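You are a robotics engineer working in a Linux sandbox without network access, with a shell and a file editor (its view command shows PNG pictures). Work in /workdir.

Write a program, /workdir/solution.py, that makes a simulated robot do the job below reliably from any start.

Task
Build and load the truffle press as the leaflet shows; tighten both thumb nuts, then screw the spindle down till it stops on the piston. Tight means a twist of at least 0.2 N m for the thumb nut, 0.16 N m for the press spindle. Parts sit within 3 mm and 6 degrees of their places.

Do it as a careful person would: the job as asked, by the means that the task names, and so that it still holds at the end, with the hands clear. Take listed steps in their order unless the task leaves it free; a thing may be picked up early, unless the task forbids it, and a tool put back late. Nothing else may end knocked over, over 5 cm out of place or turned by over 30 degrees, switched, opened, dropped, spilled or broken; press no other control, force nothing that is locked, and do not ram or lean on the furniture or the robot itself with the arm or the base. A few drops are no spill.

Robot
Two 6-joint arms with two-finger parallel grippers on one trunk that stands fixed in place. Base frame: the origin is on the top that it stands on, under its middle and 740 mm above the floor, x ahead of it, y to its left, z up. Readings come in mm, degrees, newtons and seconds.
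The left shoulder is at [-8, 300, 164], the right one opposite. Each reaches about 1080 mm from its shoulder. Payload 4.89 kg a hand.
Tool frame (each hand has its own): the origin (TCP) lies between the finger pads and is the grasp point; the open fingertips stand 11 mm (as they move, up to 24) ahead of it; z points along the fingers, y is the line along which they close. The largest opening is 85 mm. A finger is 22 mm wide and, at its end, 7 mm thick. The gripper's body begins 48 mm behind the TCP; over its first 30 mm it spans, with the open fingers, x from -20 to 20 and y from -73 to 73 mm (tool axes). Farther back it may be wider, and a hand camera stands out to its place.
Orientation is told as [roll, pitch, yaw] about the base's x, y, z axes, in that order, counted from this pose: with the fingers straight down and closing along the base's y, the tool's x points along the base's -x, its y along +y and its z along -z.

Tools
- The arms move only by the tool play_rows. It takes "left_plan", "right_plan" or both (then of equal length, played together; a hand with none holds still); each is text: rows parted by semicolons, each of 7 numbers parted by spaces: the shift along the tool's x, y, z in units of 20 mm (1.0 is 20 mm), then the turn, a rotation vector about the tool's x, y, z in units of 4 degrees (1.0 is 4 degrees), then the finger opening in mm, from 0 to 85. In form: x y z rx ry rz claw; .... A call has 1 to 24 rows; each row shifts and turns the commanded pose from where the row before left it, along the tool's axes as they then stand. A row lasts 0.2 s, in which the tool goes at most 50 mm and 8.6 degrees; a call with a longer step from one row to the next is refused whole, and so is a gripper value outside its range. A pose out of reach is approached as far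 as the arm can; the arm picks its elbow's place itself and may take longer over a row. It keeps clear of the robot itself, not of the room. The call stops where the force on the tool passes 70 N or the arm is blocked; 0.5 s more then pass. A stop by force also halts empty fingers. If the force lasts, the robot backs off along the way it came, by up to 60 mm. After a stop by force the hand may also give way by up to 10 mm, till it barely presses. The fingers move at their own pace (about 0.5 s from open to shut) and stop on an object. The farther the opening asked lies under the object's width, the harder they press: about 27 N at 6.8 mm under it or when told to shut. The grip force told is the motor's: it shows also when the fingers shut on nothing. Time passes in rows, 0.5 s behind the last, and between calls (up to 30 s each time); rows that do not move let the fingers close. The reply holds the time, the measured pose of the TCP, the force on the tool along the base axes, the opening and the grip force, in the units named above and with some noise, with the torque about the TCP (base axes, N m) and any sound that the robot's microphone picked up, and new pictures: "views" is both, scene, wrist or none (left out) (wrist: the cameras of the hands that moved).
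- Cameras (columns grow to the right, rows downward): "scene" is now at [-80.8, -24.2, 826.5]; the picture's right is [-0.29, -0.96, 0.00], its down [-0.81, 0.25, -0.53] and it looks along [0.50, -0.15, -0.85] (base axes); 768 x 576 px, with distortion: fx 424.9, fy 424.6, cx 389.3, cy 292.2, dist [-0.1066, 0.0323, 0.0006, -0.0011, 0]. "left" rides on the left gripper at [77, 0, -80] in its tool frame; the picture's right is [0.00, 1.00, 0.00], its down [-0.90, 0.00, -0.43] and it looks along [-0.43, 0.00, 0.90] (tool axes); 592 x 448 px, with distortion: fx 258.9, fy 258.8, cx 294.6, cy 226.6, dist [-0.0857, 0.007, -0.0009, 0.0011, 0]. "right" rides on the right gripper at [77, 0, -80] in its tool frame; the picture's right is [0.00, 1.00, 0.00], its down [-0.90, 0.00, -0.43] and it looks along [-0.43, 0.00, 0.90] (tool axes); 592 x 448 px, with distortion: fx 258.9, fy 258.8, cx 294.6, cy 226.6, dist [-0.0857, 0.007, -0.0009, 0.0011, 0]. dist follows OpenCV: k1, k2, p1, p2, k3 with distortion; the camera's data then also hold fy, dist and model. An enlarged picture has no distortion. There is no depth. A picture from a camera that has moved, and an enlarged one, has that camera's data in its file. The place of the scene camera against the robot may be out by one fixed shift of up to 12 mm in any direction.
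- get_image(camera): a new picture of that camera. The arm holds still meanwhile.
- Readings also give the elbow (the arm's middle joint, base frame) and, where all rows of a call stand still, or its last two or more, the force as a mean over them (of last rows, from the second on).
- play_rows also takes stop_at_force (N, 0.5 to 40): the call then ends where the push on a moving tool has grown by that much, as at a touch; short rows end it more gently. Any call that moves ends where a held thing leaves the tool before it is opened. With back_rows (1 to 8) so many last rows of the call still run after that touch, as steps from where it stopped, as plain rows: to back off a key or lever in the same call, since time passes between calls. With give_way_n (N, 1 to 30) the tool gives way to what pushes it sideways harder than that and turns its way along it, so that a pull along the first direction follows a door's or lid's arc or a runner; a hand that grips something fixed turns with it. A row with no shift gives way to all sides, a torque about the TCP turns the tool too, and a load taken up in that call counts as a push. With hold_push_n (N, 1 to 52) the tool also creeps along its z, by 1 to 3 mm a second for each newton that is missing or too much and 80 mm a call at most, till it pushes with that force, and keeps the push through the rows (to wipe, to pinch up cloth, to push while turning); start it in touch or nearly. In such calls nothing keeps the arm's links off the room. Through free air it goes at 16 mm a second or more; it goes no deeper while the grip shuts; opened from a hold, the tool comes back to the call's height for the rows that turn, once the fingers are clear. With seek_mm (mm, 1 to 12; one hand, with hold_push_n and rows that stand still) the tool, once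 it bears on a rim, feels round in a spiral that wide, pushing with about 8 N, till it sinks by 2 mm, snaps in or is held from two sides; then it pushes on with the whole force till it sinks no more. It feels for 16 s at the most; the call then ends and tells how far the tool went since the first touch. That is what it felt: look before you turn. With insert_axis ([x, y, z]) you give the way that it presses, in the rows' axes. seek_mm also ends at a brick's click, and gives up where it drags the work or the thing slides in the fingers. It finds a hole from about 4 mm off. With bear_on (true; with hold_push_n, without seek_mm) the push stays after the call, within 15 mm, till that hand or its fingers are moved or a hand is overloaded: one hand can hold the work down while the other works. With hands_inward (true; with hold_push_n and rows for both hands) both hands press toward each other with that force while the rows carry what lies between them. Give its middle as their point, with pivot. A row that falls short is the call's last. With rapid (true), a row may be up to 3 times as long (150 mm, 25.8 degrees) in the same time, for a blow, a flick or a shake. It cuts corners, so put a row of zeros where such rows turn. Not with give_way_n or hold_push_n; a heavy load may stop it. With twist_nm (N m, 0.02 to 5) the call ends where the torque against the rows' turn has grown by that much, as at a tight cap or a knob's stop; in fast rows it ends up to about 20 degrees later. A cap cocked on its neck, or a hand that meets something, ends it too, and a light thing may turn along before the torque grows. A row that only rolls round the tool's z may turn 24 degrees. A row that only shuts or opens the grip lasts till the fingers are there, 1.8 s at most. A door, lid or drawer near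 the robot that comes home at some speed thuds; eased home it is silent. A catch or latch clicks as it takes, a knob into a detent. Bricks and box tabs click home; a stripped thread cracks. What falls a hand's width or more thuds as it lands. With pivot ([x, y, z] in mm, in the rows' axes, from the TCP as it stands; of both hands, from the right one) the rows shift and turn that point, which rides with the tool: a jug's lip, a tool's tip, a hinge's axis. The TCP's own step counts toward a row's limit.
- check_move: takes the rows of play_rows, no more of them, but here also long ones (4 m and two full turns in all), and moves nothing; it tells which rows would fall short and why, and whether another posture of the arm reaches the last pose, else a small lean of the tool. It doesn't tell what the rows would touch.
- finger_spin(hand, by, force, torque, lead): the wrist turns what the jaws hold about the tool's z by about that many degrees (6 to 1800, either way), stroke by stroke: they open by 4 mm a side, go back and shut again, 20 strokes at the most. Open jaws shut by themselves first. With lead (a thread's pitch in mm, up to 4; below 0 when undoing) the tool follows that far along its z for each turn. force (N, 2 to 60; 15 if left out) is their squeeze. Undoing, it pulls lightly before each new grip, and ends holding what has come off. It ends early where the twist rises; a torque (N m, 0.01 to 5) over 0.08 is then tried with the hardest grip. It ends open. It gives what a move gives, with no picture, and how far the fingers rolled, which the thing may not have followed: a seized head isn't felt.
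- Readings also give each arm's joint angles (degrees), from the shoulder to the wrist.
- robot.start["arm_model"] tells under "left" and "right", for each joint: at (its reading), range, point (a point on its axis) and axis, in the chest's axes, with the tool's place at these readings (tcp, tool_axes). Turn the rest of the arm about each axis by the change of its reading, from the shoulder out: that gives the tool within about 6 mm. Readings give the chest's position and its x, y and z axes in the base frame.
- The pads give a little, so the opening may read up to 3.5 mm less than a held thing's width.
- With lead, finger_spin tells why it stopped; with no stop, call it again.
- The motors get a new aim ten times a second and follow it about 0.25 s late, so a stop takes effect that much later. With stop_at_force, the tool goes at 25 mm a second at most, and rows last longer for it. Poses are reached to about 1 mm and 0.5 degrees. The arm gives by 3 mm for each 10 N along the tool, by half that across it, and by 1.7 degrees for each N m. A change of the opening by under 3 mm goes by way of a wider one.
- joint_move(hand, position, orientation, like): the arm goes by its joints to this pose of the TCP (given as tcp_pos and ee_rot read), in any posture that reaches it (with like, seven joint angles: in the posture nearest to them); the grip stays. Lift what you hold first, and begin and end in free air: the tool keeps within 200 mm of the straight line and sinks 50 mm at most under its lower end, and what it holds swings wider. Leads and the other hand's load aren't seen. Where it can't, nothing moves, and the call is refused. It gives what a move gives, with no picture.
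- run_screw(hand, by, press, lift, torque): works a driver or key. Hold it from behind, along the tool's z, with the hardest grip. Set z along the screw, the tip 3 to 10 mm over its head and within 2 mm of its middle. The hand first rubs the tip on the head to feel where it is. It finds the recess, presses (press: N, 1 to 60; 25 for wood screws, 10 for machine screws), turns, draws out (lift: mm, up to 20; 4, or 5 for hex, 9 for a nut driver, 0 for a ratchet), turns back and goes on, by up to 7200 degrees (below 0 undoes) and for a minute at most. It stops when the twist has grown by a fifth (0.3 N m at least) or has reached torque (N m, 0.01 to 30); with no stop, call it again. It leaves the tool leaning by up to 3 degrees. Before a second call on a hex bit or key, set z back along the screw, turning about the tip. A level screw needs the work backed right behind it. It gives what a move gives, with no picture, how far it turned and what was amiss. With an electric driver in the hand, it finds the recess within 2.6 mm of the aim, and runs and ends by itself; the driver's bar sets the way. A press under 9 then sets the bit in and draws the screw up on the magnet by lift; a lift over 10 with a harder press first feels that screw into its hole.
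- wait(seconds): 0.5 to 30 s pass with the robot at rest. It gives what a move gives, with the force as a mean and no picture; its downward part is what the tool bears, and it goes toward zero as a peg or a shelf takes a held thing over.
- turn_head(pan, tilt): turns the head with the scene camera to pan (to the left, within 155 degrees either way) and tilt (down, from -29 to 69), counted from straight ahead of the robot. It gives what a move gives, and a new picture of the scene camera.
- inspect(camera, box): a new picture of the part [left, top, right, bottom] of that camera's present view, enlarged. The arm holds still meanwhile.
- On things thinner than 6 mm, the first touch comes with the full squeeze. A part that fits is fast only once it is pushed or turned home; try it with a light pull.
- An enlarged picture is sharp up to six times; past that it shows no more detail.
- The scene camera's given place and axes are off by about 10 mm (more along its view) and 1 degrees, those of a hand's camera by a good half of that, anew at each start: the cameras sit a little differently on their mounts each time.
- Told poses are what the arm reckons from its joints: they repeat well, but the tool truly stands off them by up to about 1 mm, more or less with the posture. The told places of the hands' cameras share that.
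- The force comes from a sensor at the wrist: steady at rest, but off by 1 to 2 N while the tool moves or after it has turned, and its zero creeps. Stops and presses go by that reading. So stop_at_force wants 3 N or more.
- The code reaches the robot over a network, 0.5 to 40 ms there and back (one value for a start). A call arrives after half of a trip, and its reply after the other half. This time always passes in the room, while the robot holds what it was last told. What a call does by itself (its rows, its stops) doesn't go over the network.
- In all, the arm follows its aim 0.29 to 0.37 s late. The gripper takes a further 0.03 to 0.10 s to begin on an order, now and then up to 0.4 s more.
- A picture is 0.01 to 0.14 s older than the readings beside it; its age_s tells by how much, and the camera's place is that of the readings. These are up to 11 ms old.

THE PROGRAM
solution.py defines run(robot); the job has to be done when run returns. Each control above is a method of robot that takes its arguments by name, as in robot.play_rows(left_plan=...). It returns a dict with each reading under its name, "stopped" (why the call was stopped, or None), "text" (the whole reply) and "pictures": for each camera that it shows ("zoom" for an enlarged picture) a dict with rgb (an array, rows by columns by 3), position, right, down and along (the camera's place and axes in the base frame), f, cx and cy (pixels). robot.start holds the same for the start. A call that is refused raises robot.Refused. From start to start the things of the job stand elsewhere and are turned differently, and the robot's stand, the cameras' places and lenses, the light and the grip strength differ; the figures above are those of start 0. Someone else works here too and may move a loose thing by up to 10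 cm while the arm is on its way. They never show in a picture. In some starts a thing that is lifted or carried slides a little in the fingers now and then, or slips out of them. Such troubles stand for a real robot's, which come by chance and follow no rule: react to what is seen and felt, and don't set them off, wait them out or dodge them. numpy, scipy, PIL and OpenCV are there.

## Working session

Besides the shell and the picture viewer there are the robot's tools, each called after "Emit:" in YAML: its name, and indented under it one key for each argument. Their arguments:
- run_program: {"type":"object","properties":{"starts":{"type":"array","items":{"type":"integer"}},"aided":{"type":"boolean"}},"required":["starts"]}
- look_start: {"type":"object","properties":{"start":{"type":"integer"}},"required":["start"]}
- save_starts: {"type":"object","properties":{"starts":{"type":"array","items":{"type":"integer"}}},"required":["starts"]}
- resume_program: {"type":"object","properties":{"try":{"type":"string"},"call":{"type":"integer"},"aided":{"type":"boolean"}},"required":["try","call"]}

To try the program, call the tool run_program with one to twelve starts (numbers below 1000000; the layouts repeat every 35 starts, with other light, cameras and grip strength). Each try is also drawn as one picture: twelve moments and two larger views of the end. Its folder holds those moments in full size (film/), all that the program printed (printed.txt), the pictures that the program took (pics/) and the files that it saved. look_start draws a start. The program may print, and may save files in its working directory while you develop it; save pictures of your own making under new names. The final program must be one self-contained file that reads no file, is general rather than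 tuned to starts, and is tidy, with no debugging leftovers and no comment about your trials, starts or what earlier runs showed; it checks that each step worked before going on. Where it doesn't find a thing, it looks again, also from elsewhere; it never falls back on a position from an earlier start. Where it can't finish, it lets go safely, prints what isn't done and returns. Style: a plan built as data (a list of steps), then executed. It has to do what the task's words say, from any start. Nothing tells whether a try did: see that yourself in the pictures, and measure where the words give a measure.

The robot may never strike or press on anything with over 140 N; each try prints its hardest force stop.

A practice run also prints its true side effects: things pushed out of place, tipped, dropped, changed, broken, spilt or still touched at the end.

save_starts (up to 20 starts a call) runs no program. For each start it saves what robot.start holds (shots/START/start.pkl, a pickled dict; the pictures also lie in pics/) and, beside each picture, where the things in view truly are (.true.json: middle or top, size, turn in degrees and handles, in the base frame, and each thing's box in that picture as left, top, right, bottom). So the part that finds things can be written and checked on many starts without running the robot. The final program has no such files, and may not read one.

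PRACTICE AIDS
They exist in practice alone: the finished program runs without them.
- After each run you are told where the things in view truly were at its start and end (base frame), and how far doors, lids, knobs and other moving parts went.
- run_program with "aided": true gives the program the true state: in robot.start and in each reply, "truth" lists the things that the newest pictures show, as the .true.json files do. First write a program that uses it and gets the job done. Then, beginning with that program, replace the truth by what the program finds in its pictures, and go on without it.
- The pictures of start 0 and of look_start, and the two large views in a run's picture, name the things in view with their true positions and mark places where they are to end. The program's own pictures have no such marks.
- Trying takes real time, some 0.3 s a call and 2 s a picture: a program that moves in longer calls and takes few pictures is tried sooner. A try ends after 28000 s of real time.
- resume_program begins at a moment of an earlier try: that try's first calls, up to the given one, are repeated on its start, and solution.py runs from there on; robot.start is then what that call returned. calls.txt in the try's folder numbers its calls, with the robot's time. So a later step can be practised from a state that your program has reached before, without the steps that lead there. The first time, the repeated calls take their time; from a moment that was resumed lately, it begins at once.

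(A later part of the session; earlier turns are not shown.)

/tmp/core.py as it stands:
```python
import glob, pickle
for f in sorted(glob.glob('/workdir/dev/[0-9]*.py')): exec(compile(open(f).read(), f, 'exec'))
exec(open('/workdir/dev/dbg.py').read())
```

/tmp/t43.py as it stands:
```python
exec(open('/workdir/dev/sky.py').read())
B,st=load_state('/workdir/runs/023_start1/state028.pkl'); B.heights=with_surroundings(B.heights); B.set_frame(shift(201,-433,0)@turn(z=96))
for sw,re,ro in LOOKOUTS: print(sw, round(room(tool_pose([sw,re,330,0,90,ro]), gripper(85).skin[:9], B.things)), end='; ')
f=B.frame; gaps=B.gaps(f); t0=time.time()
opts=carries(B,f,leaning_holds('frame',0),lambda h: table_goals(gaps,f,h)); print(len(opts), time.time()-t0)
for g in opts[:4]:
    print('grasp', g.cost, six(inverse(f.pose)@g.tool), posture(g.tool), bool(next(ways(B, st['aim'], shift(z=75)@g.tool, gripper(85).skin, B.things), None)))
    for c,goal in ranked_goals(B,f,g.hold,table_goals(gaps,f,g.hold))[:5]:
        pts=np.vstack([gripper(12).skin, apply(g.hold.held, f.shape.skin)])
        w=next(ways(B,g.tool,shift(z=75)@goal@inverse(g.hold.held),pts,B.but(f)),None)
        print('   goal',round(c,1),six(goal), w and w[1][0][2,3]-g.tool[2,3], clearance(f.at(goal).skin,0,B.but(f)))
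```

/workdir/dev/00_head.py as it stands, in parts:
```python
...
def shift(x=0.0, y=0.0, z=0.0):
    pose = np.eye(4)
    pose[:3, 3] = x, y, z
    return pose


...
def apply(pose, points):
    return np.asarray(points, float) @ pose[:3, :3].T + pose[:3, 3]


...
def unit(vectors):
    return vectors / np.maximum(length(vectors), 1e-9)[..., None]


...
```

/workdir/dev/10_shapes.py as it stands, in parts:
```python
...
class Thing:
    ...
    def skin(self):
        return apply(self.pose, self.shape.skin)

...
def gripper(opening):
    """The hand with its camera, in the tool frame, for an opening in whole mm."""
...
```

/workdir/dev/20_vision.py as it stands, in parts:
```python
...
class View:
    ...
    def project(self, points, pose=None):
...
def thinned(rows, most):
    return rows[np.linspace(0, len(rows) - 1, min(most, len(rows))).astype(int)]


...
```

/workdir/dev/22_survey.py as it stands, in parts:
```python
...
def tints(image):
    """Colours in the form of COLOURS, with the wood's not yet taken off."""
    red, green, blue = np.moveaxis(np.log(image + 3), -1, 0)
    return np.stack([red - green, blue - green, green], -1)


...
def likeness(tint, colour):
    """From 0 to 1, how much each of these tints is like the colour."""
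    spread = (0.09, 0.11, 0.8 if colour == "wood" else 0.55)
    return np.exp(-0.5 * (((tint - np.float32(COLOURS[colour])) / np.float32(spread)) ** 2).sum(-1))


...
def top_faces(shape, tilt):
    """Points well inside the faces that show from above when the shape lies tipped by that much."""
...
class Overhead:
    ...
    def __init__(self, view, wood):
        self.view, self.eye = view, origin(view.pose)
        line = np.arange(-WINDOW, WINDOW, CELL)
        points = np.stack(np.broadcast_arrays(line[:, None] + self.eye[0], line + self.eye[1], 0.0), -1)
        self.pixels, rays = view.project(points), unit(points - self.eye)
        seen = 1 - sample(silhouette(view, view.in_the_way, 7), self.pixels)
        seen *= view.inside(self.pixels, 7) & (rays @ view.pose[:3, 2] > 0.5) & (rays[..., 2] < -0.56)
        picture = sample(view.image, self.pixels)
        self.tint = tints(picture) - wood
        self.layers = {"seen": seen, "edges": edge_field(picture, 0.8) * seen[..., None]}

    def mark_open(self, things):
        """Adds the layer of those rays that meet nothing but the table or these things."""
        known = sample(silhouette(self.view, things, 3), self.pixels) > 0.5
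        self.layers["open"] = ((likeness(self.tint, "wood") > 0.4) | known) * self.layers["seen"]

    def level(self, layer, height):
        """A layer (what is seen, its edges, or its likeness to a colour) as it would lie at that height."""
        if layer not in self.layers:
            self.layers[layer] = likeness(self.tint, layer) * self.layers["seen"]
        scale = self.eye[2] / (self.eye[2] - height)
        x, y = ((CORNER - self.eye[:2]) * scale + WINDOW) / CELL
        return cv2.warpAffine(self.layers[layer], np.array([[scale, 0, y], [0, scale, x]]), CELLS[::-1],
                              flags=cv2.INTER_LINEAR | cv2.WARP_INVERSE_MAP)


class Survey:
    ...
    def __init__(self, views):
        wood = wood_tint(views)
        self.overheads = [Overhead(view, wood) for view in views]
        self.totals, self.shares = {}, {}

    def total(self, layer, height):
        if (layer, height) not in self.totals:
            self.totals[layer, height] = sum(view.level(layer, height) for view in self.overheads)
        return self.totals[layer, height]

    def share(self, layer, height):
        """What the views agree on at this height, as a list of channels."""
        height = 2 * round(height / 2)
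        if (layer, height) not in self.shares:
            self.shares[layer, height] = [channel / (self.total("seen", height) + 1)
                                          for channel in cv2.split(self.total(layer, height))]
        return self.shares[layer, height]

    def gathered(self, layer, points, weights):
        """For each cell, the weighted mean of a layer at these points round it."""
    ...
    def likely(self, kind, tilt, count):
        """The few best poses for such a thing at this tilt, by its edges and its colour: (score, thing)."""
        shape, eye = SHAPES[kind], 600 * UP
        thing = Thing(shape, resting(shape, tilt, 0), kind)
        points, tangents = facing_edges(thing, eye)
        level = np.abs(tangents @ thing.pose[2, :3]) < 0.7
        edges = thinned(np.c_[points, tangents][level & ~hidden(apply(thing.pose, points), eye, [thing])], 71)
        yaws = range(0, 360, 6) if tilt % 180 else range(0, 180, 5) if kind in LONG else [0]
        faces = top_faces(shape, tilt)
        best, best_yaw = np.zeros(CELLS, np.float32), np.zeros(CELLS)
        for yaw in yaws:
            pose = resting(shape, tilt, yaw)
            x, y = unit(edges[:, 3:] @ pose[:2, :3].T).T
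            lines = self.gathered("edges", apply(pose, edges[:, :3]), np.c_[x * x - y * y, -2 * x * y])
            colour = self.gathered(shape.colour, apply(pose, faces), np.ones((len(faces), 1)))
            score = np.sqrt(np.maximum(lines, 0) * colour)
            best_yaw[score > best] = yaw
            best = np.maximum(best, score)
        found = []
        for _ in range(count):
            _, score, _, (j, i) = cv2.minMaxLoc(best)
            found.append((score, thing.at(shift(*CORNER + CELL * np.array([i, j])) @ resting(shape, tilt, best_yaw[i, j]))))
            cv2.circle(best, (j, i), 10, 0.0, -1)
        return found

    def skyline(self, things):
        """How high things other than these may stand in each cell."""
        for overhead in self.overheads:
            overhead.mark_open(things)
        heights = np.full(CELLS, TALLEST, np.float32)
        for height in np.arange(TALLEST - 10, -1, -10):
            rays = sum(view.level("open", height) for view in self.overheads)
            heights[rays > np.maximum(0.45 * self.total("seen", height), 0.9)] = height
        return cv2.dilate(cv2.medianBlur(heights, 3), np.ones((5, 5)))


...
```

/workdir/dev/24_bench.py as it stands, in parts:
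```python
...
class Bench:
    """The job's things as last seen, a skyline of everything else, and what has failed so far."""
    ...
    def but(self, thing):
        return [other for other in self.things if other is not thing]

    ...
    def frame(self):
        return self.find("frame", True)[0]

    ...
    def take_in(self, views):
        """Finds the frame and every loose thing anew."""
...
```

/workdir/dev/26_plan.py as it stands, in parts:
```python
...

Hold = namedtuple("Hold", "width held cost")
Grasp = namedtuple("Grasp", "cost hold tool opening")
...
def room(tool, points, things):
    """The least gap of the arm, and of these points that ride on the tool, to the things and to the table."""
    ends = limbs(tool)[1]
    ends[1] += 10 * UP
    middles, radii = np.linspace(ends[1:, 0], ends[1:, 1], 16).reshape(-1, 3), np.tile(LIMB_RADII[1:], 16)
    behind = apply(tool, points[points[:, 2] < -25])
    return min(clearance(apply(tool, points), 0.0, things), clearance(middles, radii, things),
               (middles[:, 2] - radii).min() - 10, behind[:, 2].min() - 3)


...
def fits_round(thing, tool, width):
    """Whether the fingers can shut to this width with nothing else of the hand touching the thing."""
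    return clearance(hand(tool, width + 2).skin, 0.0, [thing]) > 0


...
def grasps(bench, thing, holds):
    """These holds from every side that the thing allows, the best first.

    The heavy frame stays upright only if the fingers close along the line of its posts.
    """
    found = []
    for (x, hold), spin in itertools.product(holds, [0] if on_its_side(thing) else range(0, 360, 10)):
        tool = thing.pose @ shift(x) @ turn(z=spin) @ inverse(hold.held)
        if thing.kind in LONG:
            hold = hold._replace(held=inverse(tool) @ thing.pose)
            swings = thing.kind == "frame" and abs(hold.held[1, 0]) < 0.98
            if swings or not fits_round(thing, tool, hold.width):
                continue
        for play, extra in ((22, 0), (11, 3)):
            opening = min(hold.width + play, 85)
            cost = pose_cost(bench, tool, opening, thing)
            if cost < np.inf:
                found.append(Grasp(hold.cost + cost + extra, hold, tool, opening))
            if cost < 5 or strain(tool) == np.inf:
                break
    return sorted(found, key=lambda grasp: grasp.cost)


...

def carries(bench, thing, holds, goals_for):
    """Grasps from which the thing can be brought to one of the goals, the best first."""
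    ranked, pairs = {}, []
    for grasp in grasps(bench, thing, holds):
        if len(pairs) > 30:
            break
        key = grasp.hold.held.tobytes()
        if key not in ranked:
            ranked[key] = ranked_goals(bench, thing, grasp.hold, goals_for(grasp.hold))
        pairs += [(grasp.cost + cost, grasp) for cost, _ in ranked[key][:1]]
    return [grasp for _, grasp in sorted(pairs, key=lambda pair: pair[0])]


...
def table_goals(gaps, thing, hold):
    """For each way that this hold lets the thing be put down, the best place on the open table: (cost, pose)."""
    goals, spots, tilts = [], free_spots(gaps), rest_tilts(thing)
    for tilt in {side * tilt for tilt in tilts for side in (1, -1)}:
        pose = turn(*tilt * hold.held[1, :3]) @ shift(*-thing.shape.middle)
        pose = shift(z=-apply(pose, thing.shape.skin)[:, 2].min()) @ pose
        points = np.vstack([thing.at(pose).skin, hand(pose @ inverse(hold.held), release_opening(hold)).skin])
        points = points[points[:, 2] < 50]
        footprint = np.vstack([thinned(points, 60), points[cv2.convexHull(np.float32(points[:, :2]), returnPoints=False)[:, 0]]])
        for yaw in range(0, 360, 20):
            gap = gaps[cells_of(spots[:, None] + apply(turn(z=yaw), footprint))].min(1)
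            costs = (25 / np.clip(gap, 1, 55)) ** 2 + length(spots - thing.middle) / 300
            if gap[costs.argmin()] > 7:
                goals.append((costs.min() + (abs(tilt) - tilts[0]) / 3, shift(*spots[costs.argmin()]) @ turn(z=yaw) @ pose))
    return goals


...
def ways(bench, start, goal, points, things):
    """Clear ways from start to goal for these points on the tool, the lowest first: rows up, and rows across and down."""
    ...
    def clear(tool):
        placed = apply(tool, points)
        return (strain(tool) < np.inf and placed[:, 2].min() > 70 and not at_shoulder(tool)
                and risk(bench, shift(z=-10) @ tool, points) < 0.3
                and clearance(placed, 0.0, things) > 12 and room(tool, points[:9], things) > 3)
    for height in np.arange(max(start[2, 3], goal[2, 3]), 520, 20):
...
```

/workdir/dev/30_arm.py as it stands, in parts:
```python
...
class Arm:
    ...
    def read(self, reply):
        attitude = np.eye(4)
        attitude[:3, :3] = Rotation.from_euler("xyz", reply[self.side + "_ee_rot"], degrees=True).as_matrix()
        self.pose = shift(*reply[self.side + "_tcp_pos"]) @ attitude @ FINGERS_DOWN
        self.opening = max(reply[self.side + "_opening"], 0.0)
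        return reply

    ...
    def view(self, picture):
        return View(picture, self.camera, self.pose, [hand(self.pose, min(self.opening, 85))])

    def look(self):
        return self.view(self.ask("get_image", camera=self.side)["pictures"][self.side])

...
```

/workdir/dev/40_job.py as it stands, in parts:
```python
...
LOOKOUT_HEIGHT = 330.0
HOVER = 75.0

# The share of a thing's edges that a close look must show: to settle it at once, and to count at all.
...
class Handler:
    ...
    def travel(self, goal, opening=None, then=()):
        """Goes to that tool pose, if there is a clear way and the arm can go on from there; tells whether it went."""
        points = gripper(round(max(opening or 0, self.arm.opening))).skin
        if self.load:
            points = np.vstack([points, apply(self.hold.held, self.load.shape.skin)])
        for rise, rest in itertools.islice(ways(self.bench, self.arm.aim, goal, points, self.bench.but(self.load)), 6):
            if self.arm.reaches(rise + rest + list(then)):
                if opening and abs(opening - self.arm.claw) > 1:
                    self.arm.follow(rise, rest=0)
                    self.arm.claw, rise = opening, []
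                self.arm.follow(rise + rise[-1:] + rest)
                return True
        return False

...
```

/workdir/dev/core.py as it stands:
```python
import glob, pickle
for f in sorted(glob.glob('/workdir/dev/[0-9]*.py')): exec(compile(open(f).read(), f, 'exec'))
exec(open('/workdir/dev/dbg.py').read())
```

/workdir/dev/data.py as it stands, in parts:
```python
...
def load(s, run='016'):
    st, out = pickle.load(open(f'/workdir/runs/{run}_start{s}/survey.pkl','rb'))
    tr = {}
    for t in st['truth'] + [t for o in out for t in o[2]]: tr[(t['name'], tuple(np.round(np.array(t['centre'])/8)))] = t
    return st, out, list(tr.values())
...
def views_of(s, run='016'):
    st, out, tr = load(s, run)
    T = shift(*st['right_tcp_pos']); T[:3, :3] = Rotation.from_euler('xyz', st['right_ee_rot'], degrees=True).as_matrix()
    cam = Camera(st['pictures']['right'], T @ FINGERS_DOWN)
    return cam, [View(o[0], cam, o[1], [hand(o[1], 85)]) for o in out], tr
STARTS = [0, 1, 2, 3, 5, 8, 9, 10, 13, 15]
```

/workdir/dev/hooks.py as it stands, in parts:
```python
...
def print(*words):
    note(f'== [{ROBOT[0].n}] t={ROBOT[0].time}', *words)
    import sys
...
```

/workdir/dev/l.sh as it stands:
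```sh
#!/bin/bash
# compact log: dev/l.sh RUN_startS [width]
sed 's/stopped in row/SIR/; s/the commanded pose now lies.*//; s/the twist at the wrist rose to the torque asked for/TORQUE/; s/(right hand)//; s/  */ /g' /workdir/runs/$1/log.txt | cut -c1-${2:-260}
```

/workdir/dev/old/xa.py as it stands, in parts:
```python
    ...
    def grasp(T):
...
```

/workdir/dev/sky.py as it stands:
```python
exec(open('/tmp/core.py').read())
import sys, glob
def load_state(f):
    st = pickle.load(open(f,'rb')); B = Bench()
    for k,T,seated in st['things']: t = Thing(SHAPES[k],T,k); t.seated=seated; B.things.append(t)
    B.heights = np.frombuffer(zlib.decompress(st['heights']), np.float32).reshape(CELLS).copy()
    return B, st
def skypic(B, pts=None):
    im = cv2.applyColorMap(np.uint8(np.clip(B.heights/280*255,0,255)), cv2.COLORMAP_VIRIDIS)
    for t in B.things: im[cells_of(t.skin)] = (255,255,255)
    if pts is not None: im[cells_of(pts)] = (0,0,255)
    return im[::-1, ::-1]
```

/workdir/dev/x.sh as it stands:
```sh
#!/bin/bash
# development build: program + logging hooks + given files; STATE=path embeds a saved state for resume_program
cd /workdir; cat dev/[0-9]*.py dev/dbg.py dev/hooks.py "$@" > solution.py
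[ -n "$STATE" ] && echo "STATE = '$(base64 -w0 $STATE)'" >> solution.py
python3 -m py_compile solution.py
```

```bash
cd /workdir; cat > dev/ed.py <<'EOF'
def sub(p, *pairs):
    p='/workdir/dev/'+p; s=open(p).read()
    for a,b in pairs:
        assert s.count(a)==1, (p,a,s.count(a)); s=s.replace(a,b)
    open(p,'w').write(s)
EOF
python3 - <<'EOF'
exec(open('/workdir/dev/ed.py').read())
sub('26_plan.py',
('''        footprint = np.vstack([thinned(points, 60), points[cv2.convexHull(np.float32(points[:, :2]), returnPoints=False)[:, 0]]])
        for yaw in range(0, 360, 20):
''','''        footprint = points[np.r_[np.unique(points[:, :2] // 9, axis=0, return_index=True)[1],
                                 cv2.convexHull(np.float32(points[:, :2]), returnPoints=False)[:, 0]]]
        for yaw in range(0, 360, 10 if thing.kind == "frame" else 20):
'''),
('''            swings = thing.kind == "frame" and abs(hold.held[1, 0]) < 0.98
            if swings or not fits_round(thing, tool, hold.width):
                continue
''','''            if thing.kind == "frame" and (abs(hold.held[1, 0]) < 0.98 or room(tool, np.zeros((0, 3)), [thing]) < 6):
                continue
            if not fits_round(thing, tool, hold.width):
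                continue
'''),
("(middles[:, 2] - radii).min() - 10, behind[:, 2].min() - 3)","(middles[:, 2] - radii).min() - 10, behind[:, 2].min(initial=99) - 3)"),
("points[:9], things) > 3","points[:0], things) > 3"),
("np.zeros((0, 3)), [thing]", "thing.skin[:0], [thing]"))
EOF
sed -i 's/w and w\[1\]\[0\]\[2,3\]-g.tool\[2,3\]/w and w[1][0][2,3]-g.tool[2,3], [round(off_line(apply(shift(z=h)@g.tool,pts), limbs(shift(z=h)@g.tool)[1][1])) for h in (0,40,55,75,95,115)]/; s/opts\[:4\]/opts[:6]/; s/\[:5\]/[:3]/' /tmp/t43.py; python3 /tmp/t43.py
```

```text
-88 -55; -50 -32; -38 -7; -30 8; -7 30; 2 30; 20 30; 34 30; 31 30; 50 30; 31 10.18467092514038
grasp 10.975052164662806 [-50.64  -7.7  151.43 180.   -40.   100.  ] [-29.85 273.01 151.43  30.3  117.47 -38.28] True
   goal 9.2 [ 240. -130.    0.    0.    0.   90.] None [92, 92, 92, 84, 67, 53] 7.623342629437104
   goal 10.9 [ 240. -140.    0.    0.    0.   80.] None [92, 92, 92, 84, 67, 53] 8.02116289055131
   goal 10.9 [ 240. -130.    0.    0.    0.  -90.] None [92, 92, 92, 84, 67, 53] 7.623342629437104
grasp 11.302256183274572 [ 53.36  -7.7  151.43 180.   -40.   100.  ] [-10.15 273.27 151.43  36.99 106.46 -20.61] True
   goal 9.2 [ 240. -130.    0.    0.    0.   90.] 94.99999999999994 [109, 108, 111, 102, 88, 78] 7.623342629437104
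   goal 10.9 [ 240. -140.    0.    0.    0.   80.] 94.99999999999994 [109, 108, 111, 102, 88, 78] 8.02116289055131
grasp 11.473867047992085 [-52.    -8.95 115.9  180.   -50.    90.  ] [-30.47 315.3  115.9   43.78 117.09 -25.42] True
   goal 9.2 [ 240. -130.    0.    0.    0.   90.] None [91, 91, 91, 83, 67, 52] 7.623342629437104
   goal 10.9 [ 240. -140.    0.    0.    0.   80.] None [91, 91, 91, 83, 67, 52] 8.02116289055131
grasp 11.473867047992085 [-50.45  -8.81 115.9  180.   -50.   100.  ] [-25.61 305.31 115.9   41.7  120.58 -29.72] True
   goal 9.2 [ 240. -130.    0.    0.    0.   90.] None [100, 100, 100, 88, 72, 58] 7.623342629437104
   goal 10.9 [ 240. -140.    0.    0.    0.   80.] None [100, 100, 100, 88, 72, 58] 8.02116289055131
   goal 18.8 [ 240. -130.    0.    0.    0.  -90.] None [100, 100, 100, 88, 72, 58] 7.623342629437104
grasp 11.473867047992085 [ 50.45  -8.81 115.9  180.   -50.    80.  ] [-19.56 301.98 115.9   48.94 101.86 -10.15] True
   goal 9.2 [ 240. -130.    0.    0.    0.   90.] 95.0 [109, 97, 96, 93, 78, 66] 7.623342629437104
   goal 10.9 [ 240. -140.    0.    0.    0.   80.] 95.0 [109, 97, 96, 93, 78, 66] 8.02116289055131
   goal 44.5 [ 240. -130.    0.    0.    0.  -90.] None [109, 97, 96, 93, 78, 66] 7.623342629437104
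grasp 11.473867047992085 [ 52.    -8.95 115.9  180.   -50.    90.  ] [-13.47 306.03 115.9   48.33 104.79 -12.8 ] True
   goal 9.2 [ 240. -130.    0.    0.    0.   90.] 95.00000000000006 [117, 104, 103, 99, 85, 74] 7.623342629437104
   goal 10.9 [ 240. -140.    0.    0.    0.   80.] 95.00000000000006 [117, 104, 103, 99, 85, 74] 8.02116289055131
```

```bash
cd /workdir; python3 - <<'EOF'
exec(open('/workdir/dev/ed.py').read())
sub('26_plan.py',
('''        pairs += [(grasp.cost + cost, grasp) for cost, _ in ranked[key][:1]]
''','''        pairs += [(grasp.cost + cost, grasp) for cost, goal in ranked[key][:1]
                  if thing.kind != "frame" or can_carry(bench, thing, grasp, goal)]
'''),
('''def carries(bench''','''def laden(hold, thing):
    """Points on the hand and on the thing that it holds, in the tool frame."""
    return np.vstack([gripper(round(hold.width)).skin, apply(hold.held, thing.shape.skin)])


def can_carry(bench, thing, grasp, goal):
    over = shift(z=HOVER) @ goal @ inverse(grasp.hold.held)
    return any(ways(bench, grasp.tool, over, laden(grasp.hold, thing), bench.but(thing)))


def carries(bench'''),
("        if len(pairs) > 30:", '        if len(pairs) > (3 if thing.kind == "frame" else 30):'),
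('''Hold = namedtuple''','''# How high over a grasp the hand stops to look.
HOVER = 75.0

Hold = namedtuple'''))
sub('40_job.py', ("HOVER = 75.0\n",""),
('''        points = gripper(round(max(opening or 0, self.arm.opening))).skin
        if self.load:
            points = np.vstack([points, apply(self.hold.held, self.load.shape.skin)])
''','''        points = laden(self.hold, self.load) if self.load else gripper(round(max(opening, self.arm.opening))).skin
'''))
EOF
python3 /tmp/t43.py | head -9; grep -n "self.travel(" dev/40_job.py; dev/x.sh
```

```text
-88 -55; -50 -32; -38 -7; -30 8; -7 30; 2 30; 20 30; 34 30; 31 30; 50 30; 4 6.187973260879517
grasp 11.302256183274572 [ 53.36  -7.7  151.43 180.   -40.   100.  ] [-10.15 273.27 151.43  36.99 106.46 -20.61] True
   goal 9.2 [ 240. -130.    0.    0.    0.   90.] 94.99999999999994 [109, 108, 111, 102, 88, 78] 7.623342629437104
   goal 10.9 [ 240. -140.    0.    0.    0.   80.] 94.99999999999994 [109, 108, 111, 102, 88, 78] 8.02116289055131
grasp 11.473867047992085 [ 50.45  -8.81 115.9  180.   -50.    80.  ] [-19.56 301.98 115.9   48.94 101.86 -10.15] True
   goal 9.2 [ 240. -130.    0.    0.    0.   90.] 95.0 [109, 97, 96, 93, 78, 66] 7.623342629437104
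   goal 10.9 [ 240. -140.    0.    0.    0.   80.] 95.0 [109, 97, 96, 93, 78, 66] 8.02116289055131
   goal 44.5 [ 240. -130.    0.    0.    0.  -90.] None [109, 97, 96, 93, 78, 66] 7.623342629437104
grasp 11.473867047992085 [ 52.    -8.95 115.9  180.   -50.    90.  ] [-13.47 306.03 115.9   48.33 104.79 -12.8 ] True
60:                if self.travel(tool_pose([swing, reach, LOOKOUT_HEIGHT, 0, 90, roll]), 85):
109:            if self.travel(shift(z=height) @ grasp.tool, grasp.opening, [shift(z=-4) @ grasp.tool]):
143:            if self.travel(shift(z=height) @ tool, then=[tool]):
```

Emit:
run_program:
  starts: [1,5,6,7,11,12,13,17,18,43]
  aided: true

```text
start 1: the program ran to its end; ended at 1685 s after 691 calls; force stops 1, the hardest at 70 N; side effects: pp barrel is still touched; picture: runs/025_start1/film.png
truly, at the start (base frame, mm): press frame middle [201.0, -433.0, 95.0], turned 96.0 degrees; catch cup middle [413.0, -276.0, 13.0], turned 47.0 degrees; die holder middle [364.0, -140.0, 9.0], turned -4.0 degrees; brass die middle [211.0, -11.0, 8.0], turned -167.0 degrees; press barrel middle [289.0, -263.0, 40.0], turned 148.0 degrees; chilled paste roll middle [580.0, 8.0, 29.0], turned -66.0 degrees; press piston middle [372.0, -358.0, 12.0], turned -75.0 degrees; press crossbar middle [497.0, -225.0, 7.0], turned 91.0 degrees; thumb nut middle [311.0, -378.0, 8.0], turned -43.0 degrees; thumb nut middle [169.0, -112.0, 8.0], turned -87.0 degrees; press spindle middle [171.0, -270.0, 16.0], turned -150.0 degrees; fountain auger middle [450.0, 35.0, 88.0], turned -90.0 degrees; auger holder middle [450.0, 35.0, 30.0], turned -90.0 degrees; fountain tower middle [428.0, 135.0, 70.0], turned -90.0 degrees; small white board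 middle [523.0, -70.0, 2.0], turned -90.0 degrees; medium fountain tier middle [325.0, 45.0, 15.0], turned -90.0 degrees
truly, at the end (base frame, mm): press frame middle [205.0, -377.0, 100.0], turned 94.0 degrees; catch cup middle [413.0, -276.0, 13.0], turned 47.0 degrees; die holder middle [364.0, -140.0, 9.0], turned -4.0 degrees; brass die middle [211.0, -11.0, 8.0], turned -167.0 degrees; press barrel middle [186.0, -324.0, 390.0], turned 42.0 degrees; chilled paste roll middle [580.0, 8.0, 29.0], turned -66.0 degrees; press piston middle [372.0, -358.0, 12.0], turned -75.0 degrees; press crossbar middle [497.0, -225.0, 7.0], turned 91.0 degrees; thumb nut middle [240.0, -139.0, 8.0], turned -54.0 degrees; thumb nut middle [169.0, -112.0, 8.0], turned -87.0 degrees; press spindle middle [174.0, -260.0, 15.0], turned -134.0 degrees; fountain base middle [353.0, 270.0, 41.0], turned -90.0 degrees; fountain tower middle [428.0, 135.0, 70.0], turned -90.0 degrees; leaflet middle [689.0, 270.0, 133.0], turned -90.0 degrees; small fountain tier middle [265.0, 150.0, 13.0], turned -90.0 degrees
[38] Trouble: what the hand held has slipped out
[193] Trouble: the frame can't be brought within reach
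[344] Trouble: the frame can't be brought within reach
[496] Trouble: the frame can't be brought within reach
[568] Trouble: something is in the way of the fingers at the frame
[609] Trouble: something is in the way of the fingers at the frame
[649] Trouble: something is in the way of the fingers at the frame
[689] Trouble: something is in the way of the fingers at the frame
[689] Giving up, as something is in the way of the fingers at the frame. Not done: frame within reach; catch cup in the ring; die holder over the posts; die in its holder; barrel on the die; paste roll in the barrel; piston on the roll; crossbar on the posts; first thumb nut on its stud; first thumb nut tight; second thumb nut on its stud; second thumb nut tight; spindle in the crossbar; spindle down on the piston
cpu 431 steps 2

start 5: the simulator could not run this start; take another

start 6: the simulator could not run this start; take another

start 7: the program ran to its end; ended at 1232 s after 385 calls; force stops 0; side effects: none; picture: runs/025_start7/film.png
truly, at the start (base frame, mm): press frame middle [380.0, -243.0, 95.0], turned 85.0 degrees; catch cup middle [260.0, -381.0, 13.0], turned 128.0 degrees; die holder middle [391.0, -61.0, 9.0], turned 17.0 degrees; brass die middle [236.0, -93.0, 8.0], turned -11.0 degrees; press barrel middle [639.0, 30.0, 40.0], turned 101.0 degrees; chilled paste roll middle [246.0, -293.0, 29.0], turned -55.0 degrees; press piston middle [100.0, -226.0, 12.0], turned 28.0 degrees; press crossbar middle [524.0, -148.0, 7.0], turned 73.0 degrees; thumb nut middle [476.0, -246.0, 8.0], turned 9.0 degrees; thumb nut middle [504.0, -300.0, 8.0], turned -131.0 degrees; press spindle middle [395.0, -401.0, 16.0], turned -139.0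 degrees; spindle holder middle [460.0, -375.0, 20.0], turned -90.0 degrees; gift box lid middle [430.0, -685.0, 30.0], turned -90.0 degrees; short card divider middle [558.0, -640.0, 15.0], turned -90.0 degrees; fountain auger middle [450.0, 85.0, 88.0], turned -90.0 degrees; short card divider middle [591.0, -640.0, 15.0], turned -90.0 degrees
truly, at the end (base frame, mm): press frame middle [379.0, -243.0, 95.0], turned 86.0 degrees; catch cup middle [379.0, -242.0, 29.0], turned -7.0 degrees; die holder middle [379.0, -243.0, 65.0], turned 86.0 degrees; brass die middle [380.0, -242.0, 68.0], turned 104.0 degrees; press barrel middle [380.0, -243.0, 104.0], turned 118.0 degrees; chilled paste roll middle [378.0, -243.0, 105.0], turned -13.0 degrees; press piston middle [380.0, -243.0, 146.0], turned -47.0 degrees; press crossbar middle [379.0, -244.0, 173.0], turned -94.0 degrees; thumb nut middle [383.0, -191.0, 188.0], turned 80.0 degrees; thumb nut middle [375.0, -295.0, 188.0], turned -11.0 degrees; press spindle middle [379.0, -244.0, 205.0], turned -1.0 degrees; fountain base middle [353.0, 320.0, 41.0], turned -90.0 degrees; fountain tower middle [428.0, 185.0, 70.0], turned -90.0 degrees; small fountain tier middle [265.0, 200.0, 13.0], turned -90.0 degrees; leaflet middle [689.0, 320.0, 133.0], turned -90.0 degrees; fountain auger middle [450.0, 85.0, 88.0], turned -90.0 degrees
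[92] Trouble: the fingers missed the holder
cpu 150 steps 16

start 11: the simulator could not run this start; take another

start 12: the simulator could not run this start; take another

start 13: the simulator could not run this start; take another

start 17: the simulator could not run this start; take another

start 18: the program did not end by itself; ended at 45 s after 34 calls; force stops 0; side effects: none; picture: runs/025_start18/film.png
truly, at the start (base frame, mm): press frame middle [514.0, -210.0, 95.0], turned -77.0 degrees; catch cup middle [245.0, -277.0, 13.0], turned 23.0 degrees; die holder middle [379.0, -92.0, 9.0], turned 89.0 degrees; brass die middle [174.0, -171.0, 8.0], turned 80.0 degrees; press barrel middle [524.0, 65.0, 40.0], turned 15.0 degrees; chilled paste roll middle [371.0, -212.0, 29.0], turned 178.0 degrees; press crossbar middle [356.0, -478.0, 7.0], turned 48.0 degrees; thumb nut middle [313.0, -145.0, 8.0], turned -21.0 degrees; thumb nut middle [284.0, -196.0, 8.0], turned -3.0 degrees; press spindle middle [523.0, -486.0, 16.0], turned 154.0 degrees; fountain auger middle [450.0, 35.0, 88.0], turned -90.0 degrees; auger holder middle [450.0, 35.0, 30.0], turned -90.0 degrees; small white board middle [523.0, -70.0, 2.0], turned -90.0 degrees; short card divider middle [558.0, -690.0, 15.0], turned -90.0 degrees; short card divider middle [591.0, -690.0, 15.0], turned -90.0 degrees; gift box lid middle [430.0, -735.0, 30.0], turned -90.0 degrees
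truly, at the end (base frame, mm): press frame middle [514.0, -210.0, 95.0], turned -77.0 degrees; catch cup middle [245.0, -277.0, 13.0], turned 23.0 degrees; die holder middle [379.0, -92.0, 9.0], turned 89.0 degrees; brass die middle [174.0, -171.0, 8.0], turned 80.0 degrees; press barrel middle [524.0, 65.0, 40.0], turned 15.0 degrees; chilled paste roll middle [371.0, -212.0, 29.0], turned 178.0 degrees; press piston middle [197.0, -435.0, 12.0], turned -140.0 degrees; press crossbar middle [356.0, -478.0, 7.0], turned 48.0 degrees; thumb nut middle [313.0, -145.0, 8.0], turned -21.0 degrees; thumb nut middle [284.0, -196.0, 8.0], turned -3.0 degrees; press spindle middle [523.0, -486.0, 16.0], turned 154.0 degrees; fountain base middle [353.0, 270.0, 41.0], turned -90.0 degrees; medium fountain tier middle [325.0, 45.0, 15.0], turned -90.0 degrees; fountain auger middle [450.0, 35.0, 88.0], turned -90.0 degrees; small fountain tier middle [265.0, 150.0, 13.0], turned -90.0 degrees; fountain tower middle [428.0, 135.0, 70.0], turned -90.0 degrees

start 43: the program did not end by itself; ended at 47 s after 34 calls; force stops 0; side effects: none; picture: runs/025_start43/film.png
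truly, at the start (base frame, mm): press frame middle [390.0, -255.0, 95.0], turned -90.0 degrees; catch cup middle [160.0, -229.0, 13.0], turned 117.0 degrees; die holder middle [362.0, -85.0, 9.0], turned -3.0 degrees; brass die middle [163.0, -130.0, 8.0], turned 152.0 degrees; press barrel middle [295.0, -189.0, 40.0], turned -101.0 degrees; chilled paste roll middle [518.0, -11.0, 31.0], turned -23.0 degrees; press piston middle [273.0, -263.0, 12.0], turned -114.0 degrees; press crossbar middle [502.0, -206.0, 7.0], turned 93.0 degrees; thumb nut middle [356.0, -390.0, 8.0], turned 130.0 degrees; thumb nut middle [233.0, -438.0, 8.0], turned -145.0 degrees; press spindle middle [549.0, -446.0, 16.0], turned 25.0 degrees; fountain auger middle [450.0, 35.0, 88.0], turned -90.0 degrees; gift box lid middle [430.0, -735.0, 30.0], turned -90.0 degrees; short card divider middle [558.0, -690.0, 15.0], turned -90.0 degrees; short card divider middle [591.0, -690.0, 15.0], turned -90.0 degrees; short card divider middle [624.0, -690.0, 15.0], turned -90.0 degrees
truly, at the end (base frame, mm): press frame middle [390.0, -255.0, 95.0], turned -90.0 degrees; catch cup middle [160.0, -229.0, 13.0], turned 117.0 degrees; die holder middle [362.0, -85.0, 9.0], turned -3.0 degrees; brass die middle [163.0, -130.0, 8.0], turned 152.0 degrees; press barrel middle [295.0, -189.0, 40.0], turned -101.0 degrees; chilled paste roll middle [518.0, -11.0, 31.0], turned -23.0 degrees; press piston middle [273.0, -263.0, 12.0], turned -114.0 degrees; press crossbar middle [502.0, -206.0, 7.0], turned 93.0 degrees; thumb nut middle [356.0, -390.0, 8.0], turned 130.0 degrees; thumb nut middle [233.0, -438.0, 8.0], turned -145.0 degrees; press spindle middle [549.0, -446.0, 16.0], turned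 25.0 degrees; fountain base middle [353.0, 270.0, 41.0], turned -90.0 degrees; medium fountain tier middle [325.0, 45.0, 15.0], turned -90.0 degrees; fountain auger middle [450.0, 35.0, 88.0], turned -90.0 degrees; small fountain tier middle [265.0, 150.0, 13.0], turned -90.0 degrees; fountain tower middle [428.0, 135.0, 70.0], turned -90.0 degrees
```

```bash
cd /workdir; free -m; cat /sys/fs/cgroup/memory.max /sys/fs/cgroup/memory.events /sys/fs/cgroup/memory.peak 2>/dev/null; dmesg 2>/dev/null | tail -3; for s in 5 6 11 18 43; do echo "-- $s"; ls runs/025_start$s | tr '\n' ' '; tail -c 300 runs/025_start$s/printed.txt; tail -1 runs/025_start$s/log.txt | cut -c1-100; done; df -h /workdir /tmp | cat; du -sh runs; ps aux --sort=-rss | head -5 | cut -c1-150
```

```text
               total        used        free      shared  buff/cache   available
Mem:            3984         371        3433          13         401        3613
Swap:              0           0           0
-- 5
log.txt pics printed.txt solution.py state003.pkl survey034.pkl   [33] 46.7 play_r13  [185.8 -61.2 330.3] [0.0 -0.2 10.1] F[0.1 0.9 0.3] M[-0.15 0.0 -0.02] o85.2 g0
-- 6
log.txt pics printed.txt solution.py state003.pkl survey034.pkl   [33] 45.8 play_r13  [185.8 -61.9 329.6] [0.0 0.0 10.0] F[0.2 -0.7 0.0] M[0.11 0.05 0.0] o85.2 g0.1
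-- 11
log.txt pics printed.txt solution.py state003.pkl survey034.pkl   [33] 45.5 play_r11  [185.4 -62.0 330.3] [-0.1 -0.2 9.9] F[0.6 0.0 0.6] M[-0.01 0.06 0.02] o85.1 g0
-- 18
calls.txt film film.png log.txt pics printed.txt solution.py state003.pkl survey034.pkl   [33] 45.0 play_r13  [185.4 -62.2 330.7] [0.1 0.1 10.0] F[0.6 0.1 -0.2] M[-0.02 0.07 0.0] o85.1 g0.
-- 43
calls.txt film film.png log.txt pics printed.txt solution.py state003.pkl state034.pkl survey034.pkl == [34] t=47.1 Done: frame within reach
Filesystem      Size  Used Avail Use% Mounted on
/dev/vda        252G  3.6G   78G   5% /
/dev/vda        252G  3.6G   78G   5% /
2.1G	runs
USER       PID %CPU %MEM    VSZ   RSS TTY      STAT START   TIME COMMAND
root         1  0.4  0.3  65944 13744 ?        S<Ll 06:01   1:50 /process_api --firecracker-init --addr 0.0.0.0:2024 --max-ws-buffer-size 32768 --bloc
agent    22337  0.0  0.1   7112  4240 ?        R    12:22   0:00 ps aux --sort=-rss
agent    22339  0.0  0.0   7696  3432 ?        S    12:22   0:00 cut -c1-150
```

```bash
cd /workdir; cat > /tmp/t44.py <<'EOF'
exec(open('/tmp/data.py').read())
import resource
cv2.setNumThreads(1)
rss=lambda: resource.getrusage(resource.RUSAGE_SELF).ru_maxrss//1024
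print('start', rss())
cam, views, tr = views_of(STARTS[0]); print('views', rss())
B = Bench(); t0=time.time(); B.take_in(views); print('take_in', rss(), time.time()-t0, len(B.things))
EOF
python3 /tmp/t44.py; cat /tmp/data.py
```

```text
start 81
views 158
take_in 659 14.86195707321167 12
exec(open('/tmp/core.py').read())
def load(s, run='016'):
    st, out = pickle.load(open(f'/workdir/runs/{run}_start{s}/survey.pkl','rb'))
    tr = {}
    for t in st['truth'] + [t for o in out for t in o[2]]: tr[(t['name'], tuple(np.round(np.array(t['centre'])/8)))] = t
    return st, out, list(tr.values())
KIND = {v: k for k, v in TRUE.items()}
def views_of(s, run='016'):
    st, out, tr = load(s, run)
    T = shift(*st['right_tcp_pos']); T[:3, :3] = Rotation.from_euler('xyz', st['right_ee_rot'], degrees=True).as_matrix()
    cam = Camera(st['pictures']['right'], T @ FINGERS_DOWN)
    return cam, [View(o[0], cam, o[1], [hand(o[1], 85)]) for o in out], tr
STARTS = [0, 1, 2, 3, 5, 8, 9, 10, 13, 15]
```

```bash
cd /workdir; python3 - <<'EOF'
exec(open('/workdir/dev/ed.py').read())
sub('22_survey.py',
('''        self.pixels, rays = view.project(points), unit(points - self.eye)''','''        self.pixels, rays = np.float32(view.project(points)), unit(points - self.eye)'''),
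('''        self.tint = tints(picture) - wood
''','''        self.tint = np.float32(tints(picture) - wood)
'''),
('''    def mark_open(self, things):''','''    def mark_colour(self, colour):
        """Adds the layer of the likeness to this colour."""
        self.layers["colour"] = likeness(self.tint, colour) * self.layers["seen"]

    def mark_open(self, things):'''),
('''        """A layer (what is seen, its edges, or its likeness to a colour) as it would lie at that height."""
        if layer not in self.layers:
            self.layers[layer] = likeness(self.tint, layer) * self.layers["seen"]
''','''        """A layer as it would lie at that height."""
'''),
('''        self.totals, self.shares = {}, {}

    def total(self, layer, height):
        if (layer, height) not in self.totals:
            self.totals[layer, height] = sum(view.level(layer, height) for view in self.overheads)
        return self.totals[layer, height]
''','''        self.shares = {}

    def total(self, layer, height):
        return sum(view.level(layer, height) for view in self.overheads)
'''),
('''            self.shares[layer, height] = [channel / (self.total("seen", height) + 1)
                                          for channel in cv2.split(self.total(layer, height))]
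''','''            count = self.total("seen", height) + 1
            self.shares[layer, height] = [channel / count for channel in cv2.split(self.total(layer, height))]
'''),
('''        faces = top_faces(shape, tilt)
''','''        faces, self.shares = top_faces(shape, tilt), {}
        for overhead in self.overheads:
            overhead.mark_colour(shape.colour)
'''),
('self.gathered(shape.colour, apply','self.gathered("colour", apply'),
('''            rays = sum(view.level("open", height) for view in self.overheads)
            heights[rays > np.maximum''','''            heights[self.total("open", height) > np.maximum'''))
EOF
python3 /tmp/t44.py; dev/l.sh 025_start1 200 | sed -n '/Done: parts/,/Trouble/p'
```

```text
start 82
views 158
take_in 342 18.575244188308716 12
== [28] t=38.9 Done: parts found
 [30] 43.4 play_r17 [207.3 -379.2 226.5] [0.0 40.1 13.9] F[0.4 -0.7 -1.6] M[0.03 0.17 -0.1] o34.1 g0.1 
 FIT[31] frame s0.85 d[ 0.64 -0.99 0. 0. 0. -0.04] at [ 204.69 -431.54 0. 0. 0. 93.87] err [ 0.69 0.46 -0. ] true tilt 0 yaw 94.0
 [32] 48.3 play_r2 [208.2 -377.4 226.8] [0.0 40.2 13.9] F[0.5 -1.0 -1.9] M[0.06 0.2 -0.14] o34.1 g0.0 
 [33] 53.3 play_r20 {'stop_at_force': 6} [208.2 -377.5 152.6] [0.0 40.2 13.9] F[0.1 0.1 -0.1] M[0.0 0.02 0.02] o34.1 g0.1 
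 [34] 54.9 play_r2 [208.7 -378.0 152.9] [-0.2 40.1 13.9] F[1.7 -3.0 0.8] M[0.07 -0.01 -0.03] o11.5 g31.0 
 [36] 112.6 play_r18 [206.0 -376.3 209.9] [1.8 39.4 15.0] F[1.2 6.4 -1.8] M[0.34 0.01 -0.1] o6.7 g30.8 stops so far: 1, the hardest at 70 N | SIR 4 : the force on the tool passed its limit at 70 N (th
 [38] 115.2 play_r8 [209.7 -376.6 226.4] [-0.8 40.0 13.6] F[0.5 0.0 0.3] M[0.01 0.01 -0.01] o0.0 g24.3 stops so far: 1, the hardest at 70 N | SIR 8 : the held thing left the tool; the commanded pose i
== [38] t=115.2 Trouble: what the hand held has slipped out
```

View /workdir/runs/025_start1/film.png

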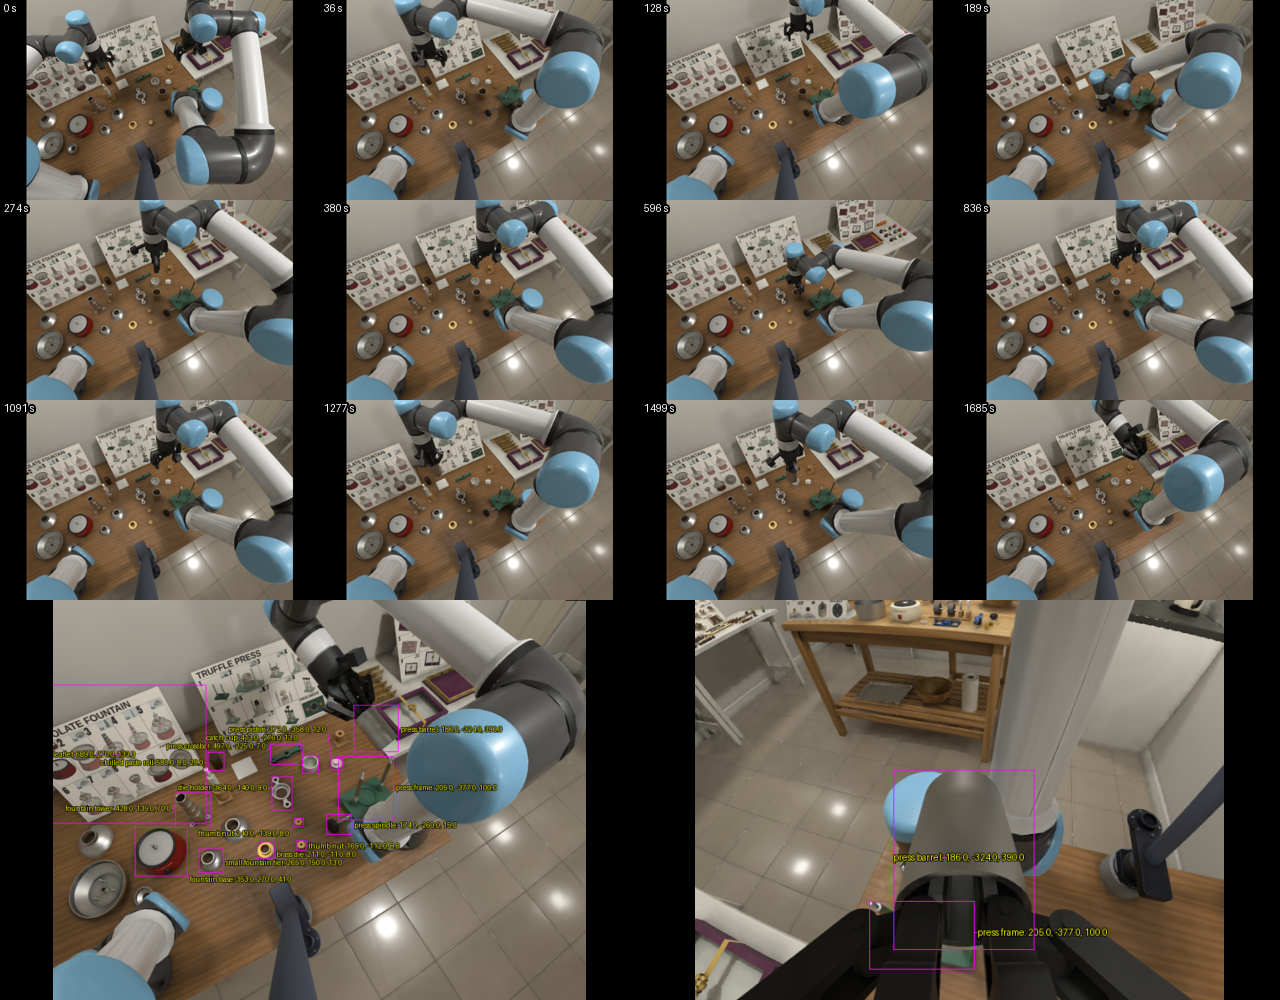

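```bash
cd /workdir; grep -E "^  \[(36|38)\]" runs/025_start1/log.txt | cut -c100-700; grep -E "leant" runs/025_start1/log.txt | cut -c1-12,150-260 | head -5; sed -n '33,38p' runs/025_start1/calls.txt | cut -c1-80; dev/l.sh 025_start1 330 | grep -E "SURVEY|Trouble" | sed 's/cam \[[^]]*\]//' | cut -c1-300 | awk 'NR<5 || NR>15'
```

```text
g30.8 stops so far: 1, the hardest at 70 N | stopped in row 4 (right hand): the force on the tool passed its limit at 70 N (the readings are from after the stop); the commanded pose is now the measured one
g24.3 stops so far: 1, the hardest at 70 N | stopped in row 8 (right hand): the held thing left the tool; the commanded pose is now the measured one
  [5] 10.1 pto 18 N
  [8] 12.9 po 7 N
  [42] 123.5p to 9 N | stops so far: 1, the hardest at 70 N
  [646] 1573 to 20 N | stops so far: 1, the hardest at 70 N
  [648] 1576to 21 N | stops so far: 1, the hardest at 70 N
33 53.3 s play_rows
34 54.9 s play_rows
35 84.9 s check_move
36 112.6 s play_rows
37 113.0 s check_move
38 115.2 s play_rows
 SURVEY[28] 8 views 14s  frame [ 204 -432 95]; piston [ 372 -358 12]; stand [ 460 -425 20]; cup [ 413 -276 13]; holder [ 364 -140 9]; barrel [ 289 -263 40]; roll [583 9 28]; die [211 -11 8]; crossbar [ 497 -225 7]; nut [ 169 -112 8]; nut [ 311 -378 8]; spindle [ 169 -270 18] t79
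== [38] t=115.2 Trouble: what the hand held has slipped out
 SURVEY[62] 7 views 9s  frame [ 204 -372 95]; piston [ 372 -358 12]; holder [ 364 -139 9]; stand [ 460 -425 20]; cup [ 413 -276 13]; barrel [ 289 -263 40]; die [211 -10 8]; nut [ 311 -378 8]; crossbar [ 497 -225 7]; roll [582 8 28]; nut [ 169 -112 8]; spindle [ 362 -133 48] t180
 SURVEY[94] 6 views 9s  frame [ 204 -372 95]; piston [ 372 -358 12]; holder [ 363 -139 9]; cup [ 413 -277 13]; stand [ 460 -425 20]; barrel [ 288 -263 40]; die [210 -10 8]; nut [ 239 -139 8]; crossbar [ 497 -225 7]; nut [ 168 -112 8]; roll [581 8 28]; spindle [ 359 -136 48] t180
 SURVEY[397] 6 views 9s  frame [ 204 -372 95]; piston [ 372 -358 12]; holder [ 364 -139 9]; cup [ 413 -277 13]; stand [ 460 -425 20]; barrel [ 301 -229 40]; die [211 -10 8]; crossbar [ 497 -225 7]; roll [582 8 27]; nut [ 168 -112 8]; nut [ 239 -139 8]; spindle [ 359 -135 48] t180
 SURVEY[430] 6 views 9s  frame [ 204 -372 95]; piston [ 372 -358 12]; holder [ 364 -140 9]; cup [ 413 -277 13]; stand [ 460 -425 20]; barrel [ 301 -228 40]; die [211 -11 8]; crossbar [ 497 -225 7]; nut [ 239 -139 8]; roll [581 8 29]; nut [ 168 -112 8]; spindle [ 362 -135 48] t180
 SURVEY[463] 6 views 9s  frame [ 204 -372 95]; piston [ 372 -358 12]; holder [ 363 -140 9]; cup [ 413 -277 13]; stand [ 460 -425 20]; barrel [ 300 -229 40]; die [210 -11 8]; crossbar [ 497 -225 7]; nut [ 239 -139 8]; roll [581 8 28]; nut [ 168 -112 8]; spindle [ 362 -135 48] t180
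 SURVEY[496] 6 views 9s  frame [ 204 -372 95]; piston [ 372 -358 12]; holder [ 364 -140 9]; stand [ 461 -425 20]; cup [ 413 -277 13]; barrel [ 301 -229 40]; die [211 -10 8]; crossbar [ 497 -225 7]; roll [581 8 29]; nut [ 240 -139 8]; nut [ 168 -112 8]; spindle [ 359 -137 48] t180
== [496] t=1179.0 Trouble: the frame can't be brought within reach
 SURVEY[515] 6 views 8s  frame [ 204 -372 95]; piston [ 372 -358 12]; holder [ 363 -140 9]; cup [ 413 -277 13]; stand [ 460 -425 20]; barrel [ 301 -229 40]; die [210 -10 8]; crossbar [ 497 -225 7]; roll [581 8 28]; nut [ 239 -139 8]; nut [ 168 -112 8]; spindle [ 360 -135 48] t180
 SURVEY[549] 6 views 9s  frame [ 204 -373 95]; stand [ 460 -425 20]; piston [ 372 -358 12]; die [211 -10 8]; holder [ 364 -140 9]; roll [581 8 29]; nut [ 168 -112 8]; cup [ 413 -277 13]; nut [ 239 -140 8]; crossbar [ 497 -225 7]
 SURVEY[562] 10 views 11s  frame [ 204 -373 95]; stand [ 460 -425 20]; piston [ 372 -358 12]; holder [ 364 -140 9]; nut [ 168 -112 8]; die [211 -10 8]; cup [ 413 -277 13]; crossbar [ 497 -225 7]; nut [ 239 -140 8]; roll [581 8 29]; spindle [261 154 48] t180
== [568] t=1358.0 Trouble: something is in the way of the fingers at the frame
 SURVEY[590] 6 views 11s  frame [ 204 -373 95]; stand [ 461 -425 20]; piston [ 372 -358 12]; holder [ 364 -140 9]; die [211 -11 8]; roll [581 8 28]; nut [ 168 -112 8]; nut [ 239 -139 8]; crossbar [ 497 -225 7]; cup [ 414 -276 13] t180
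 SURVEY[603] 10 views 13s  frame [ 204 -373 95]; piston [ 372 -358 12]; stand [ 461 -425 20]; holder [ 364 -140 9]; nut [ 168 -112 8]; die [211 -10 8]; nut [ 239 -139 8]; crossbar [ 497 -225 7]; cup [ 413 -277 13]; roll [582 8 27]; spindle [323 47 48] t180
== [609] t=1469.0 Trouble: something is in the way of the fingers at the frame
 SURVEY[631] 6 views 10s  frame [ 204 -373 95]; stand [ 460 -425 20]; piston [ 372 -358 12]; holder [ 363 -139 9]; die [210 -10 8]; roll [581 8 28]; nut [ 168 -112 8]; cup [ 413 -276 13]; nut [ 239 -139 8]; crossbar [ 497 -225 7]; spindle [262 157 48] t180
 SURVEY[644] 10 views 13s  frame [ 204 -373 95]; piston [ 372 -358 12]; stand [ 460 -425 20]; holder [ 363 -139 9]; nut [ 168 -112 8]; cup [ 413 -276 13]; die [210 -11 8]; nut [ 239 -139 8]; crossbar [ 497 -225 7]; roll [582 8 27]; spindle [323 47 48] t180
== [649] t=1577.4 Trouble: something is in the way of the fingers at the frame
 SURVEY[671] 6 views 11s  frame [ 204 -372 95]; stand [ 460 -425 20]; holder [ 364 -140 9]; die [210 -10 8]; piston [ 372 -358 12]; roll [581 8 30]; nut [ 168 -112 8]; nut [ 239 -139 8]; cup [ 414 -277 13]; crossbar [ 497 -226 7]; spindle [262 157 48] t180
 SURVEY[684] 10 views 11s  frame [ 204 -373 95]; holder [ 364 -140 9]; stand [ 460 -425 20]; nut [ 168 -112 8]; piston [ 372 -358 12]; die [210 -10 8]; nut [ 239 -139 8]; cup [ 413 -277 13]; crossbar [ 497 -226 7]; roll [581 8 29]; spindle [262 157 48] t180
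== [689] t=1679.7 Trouble: something is in the way of the fingers at the frame
```

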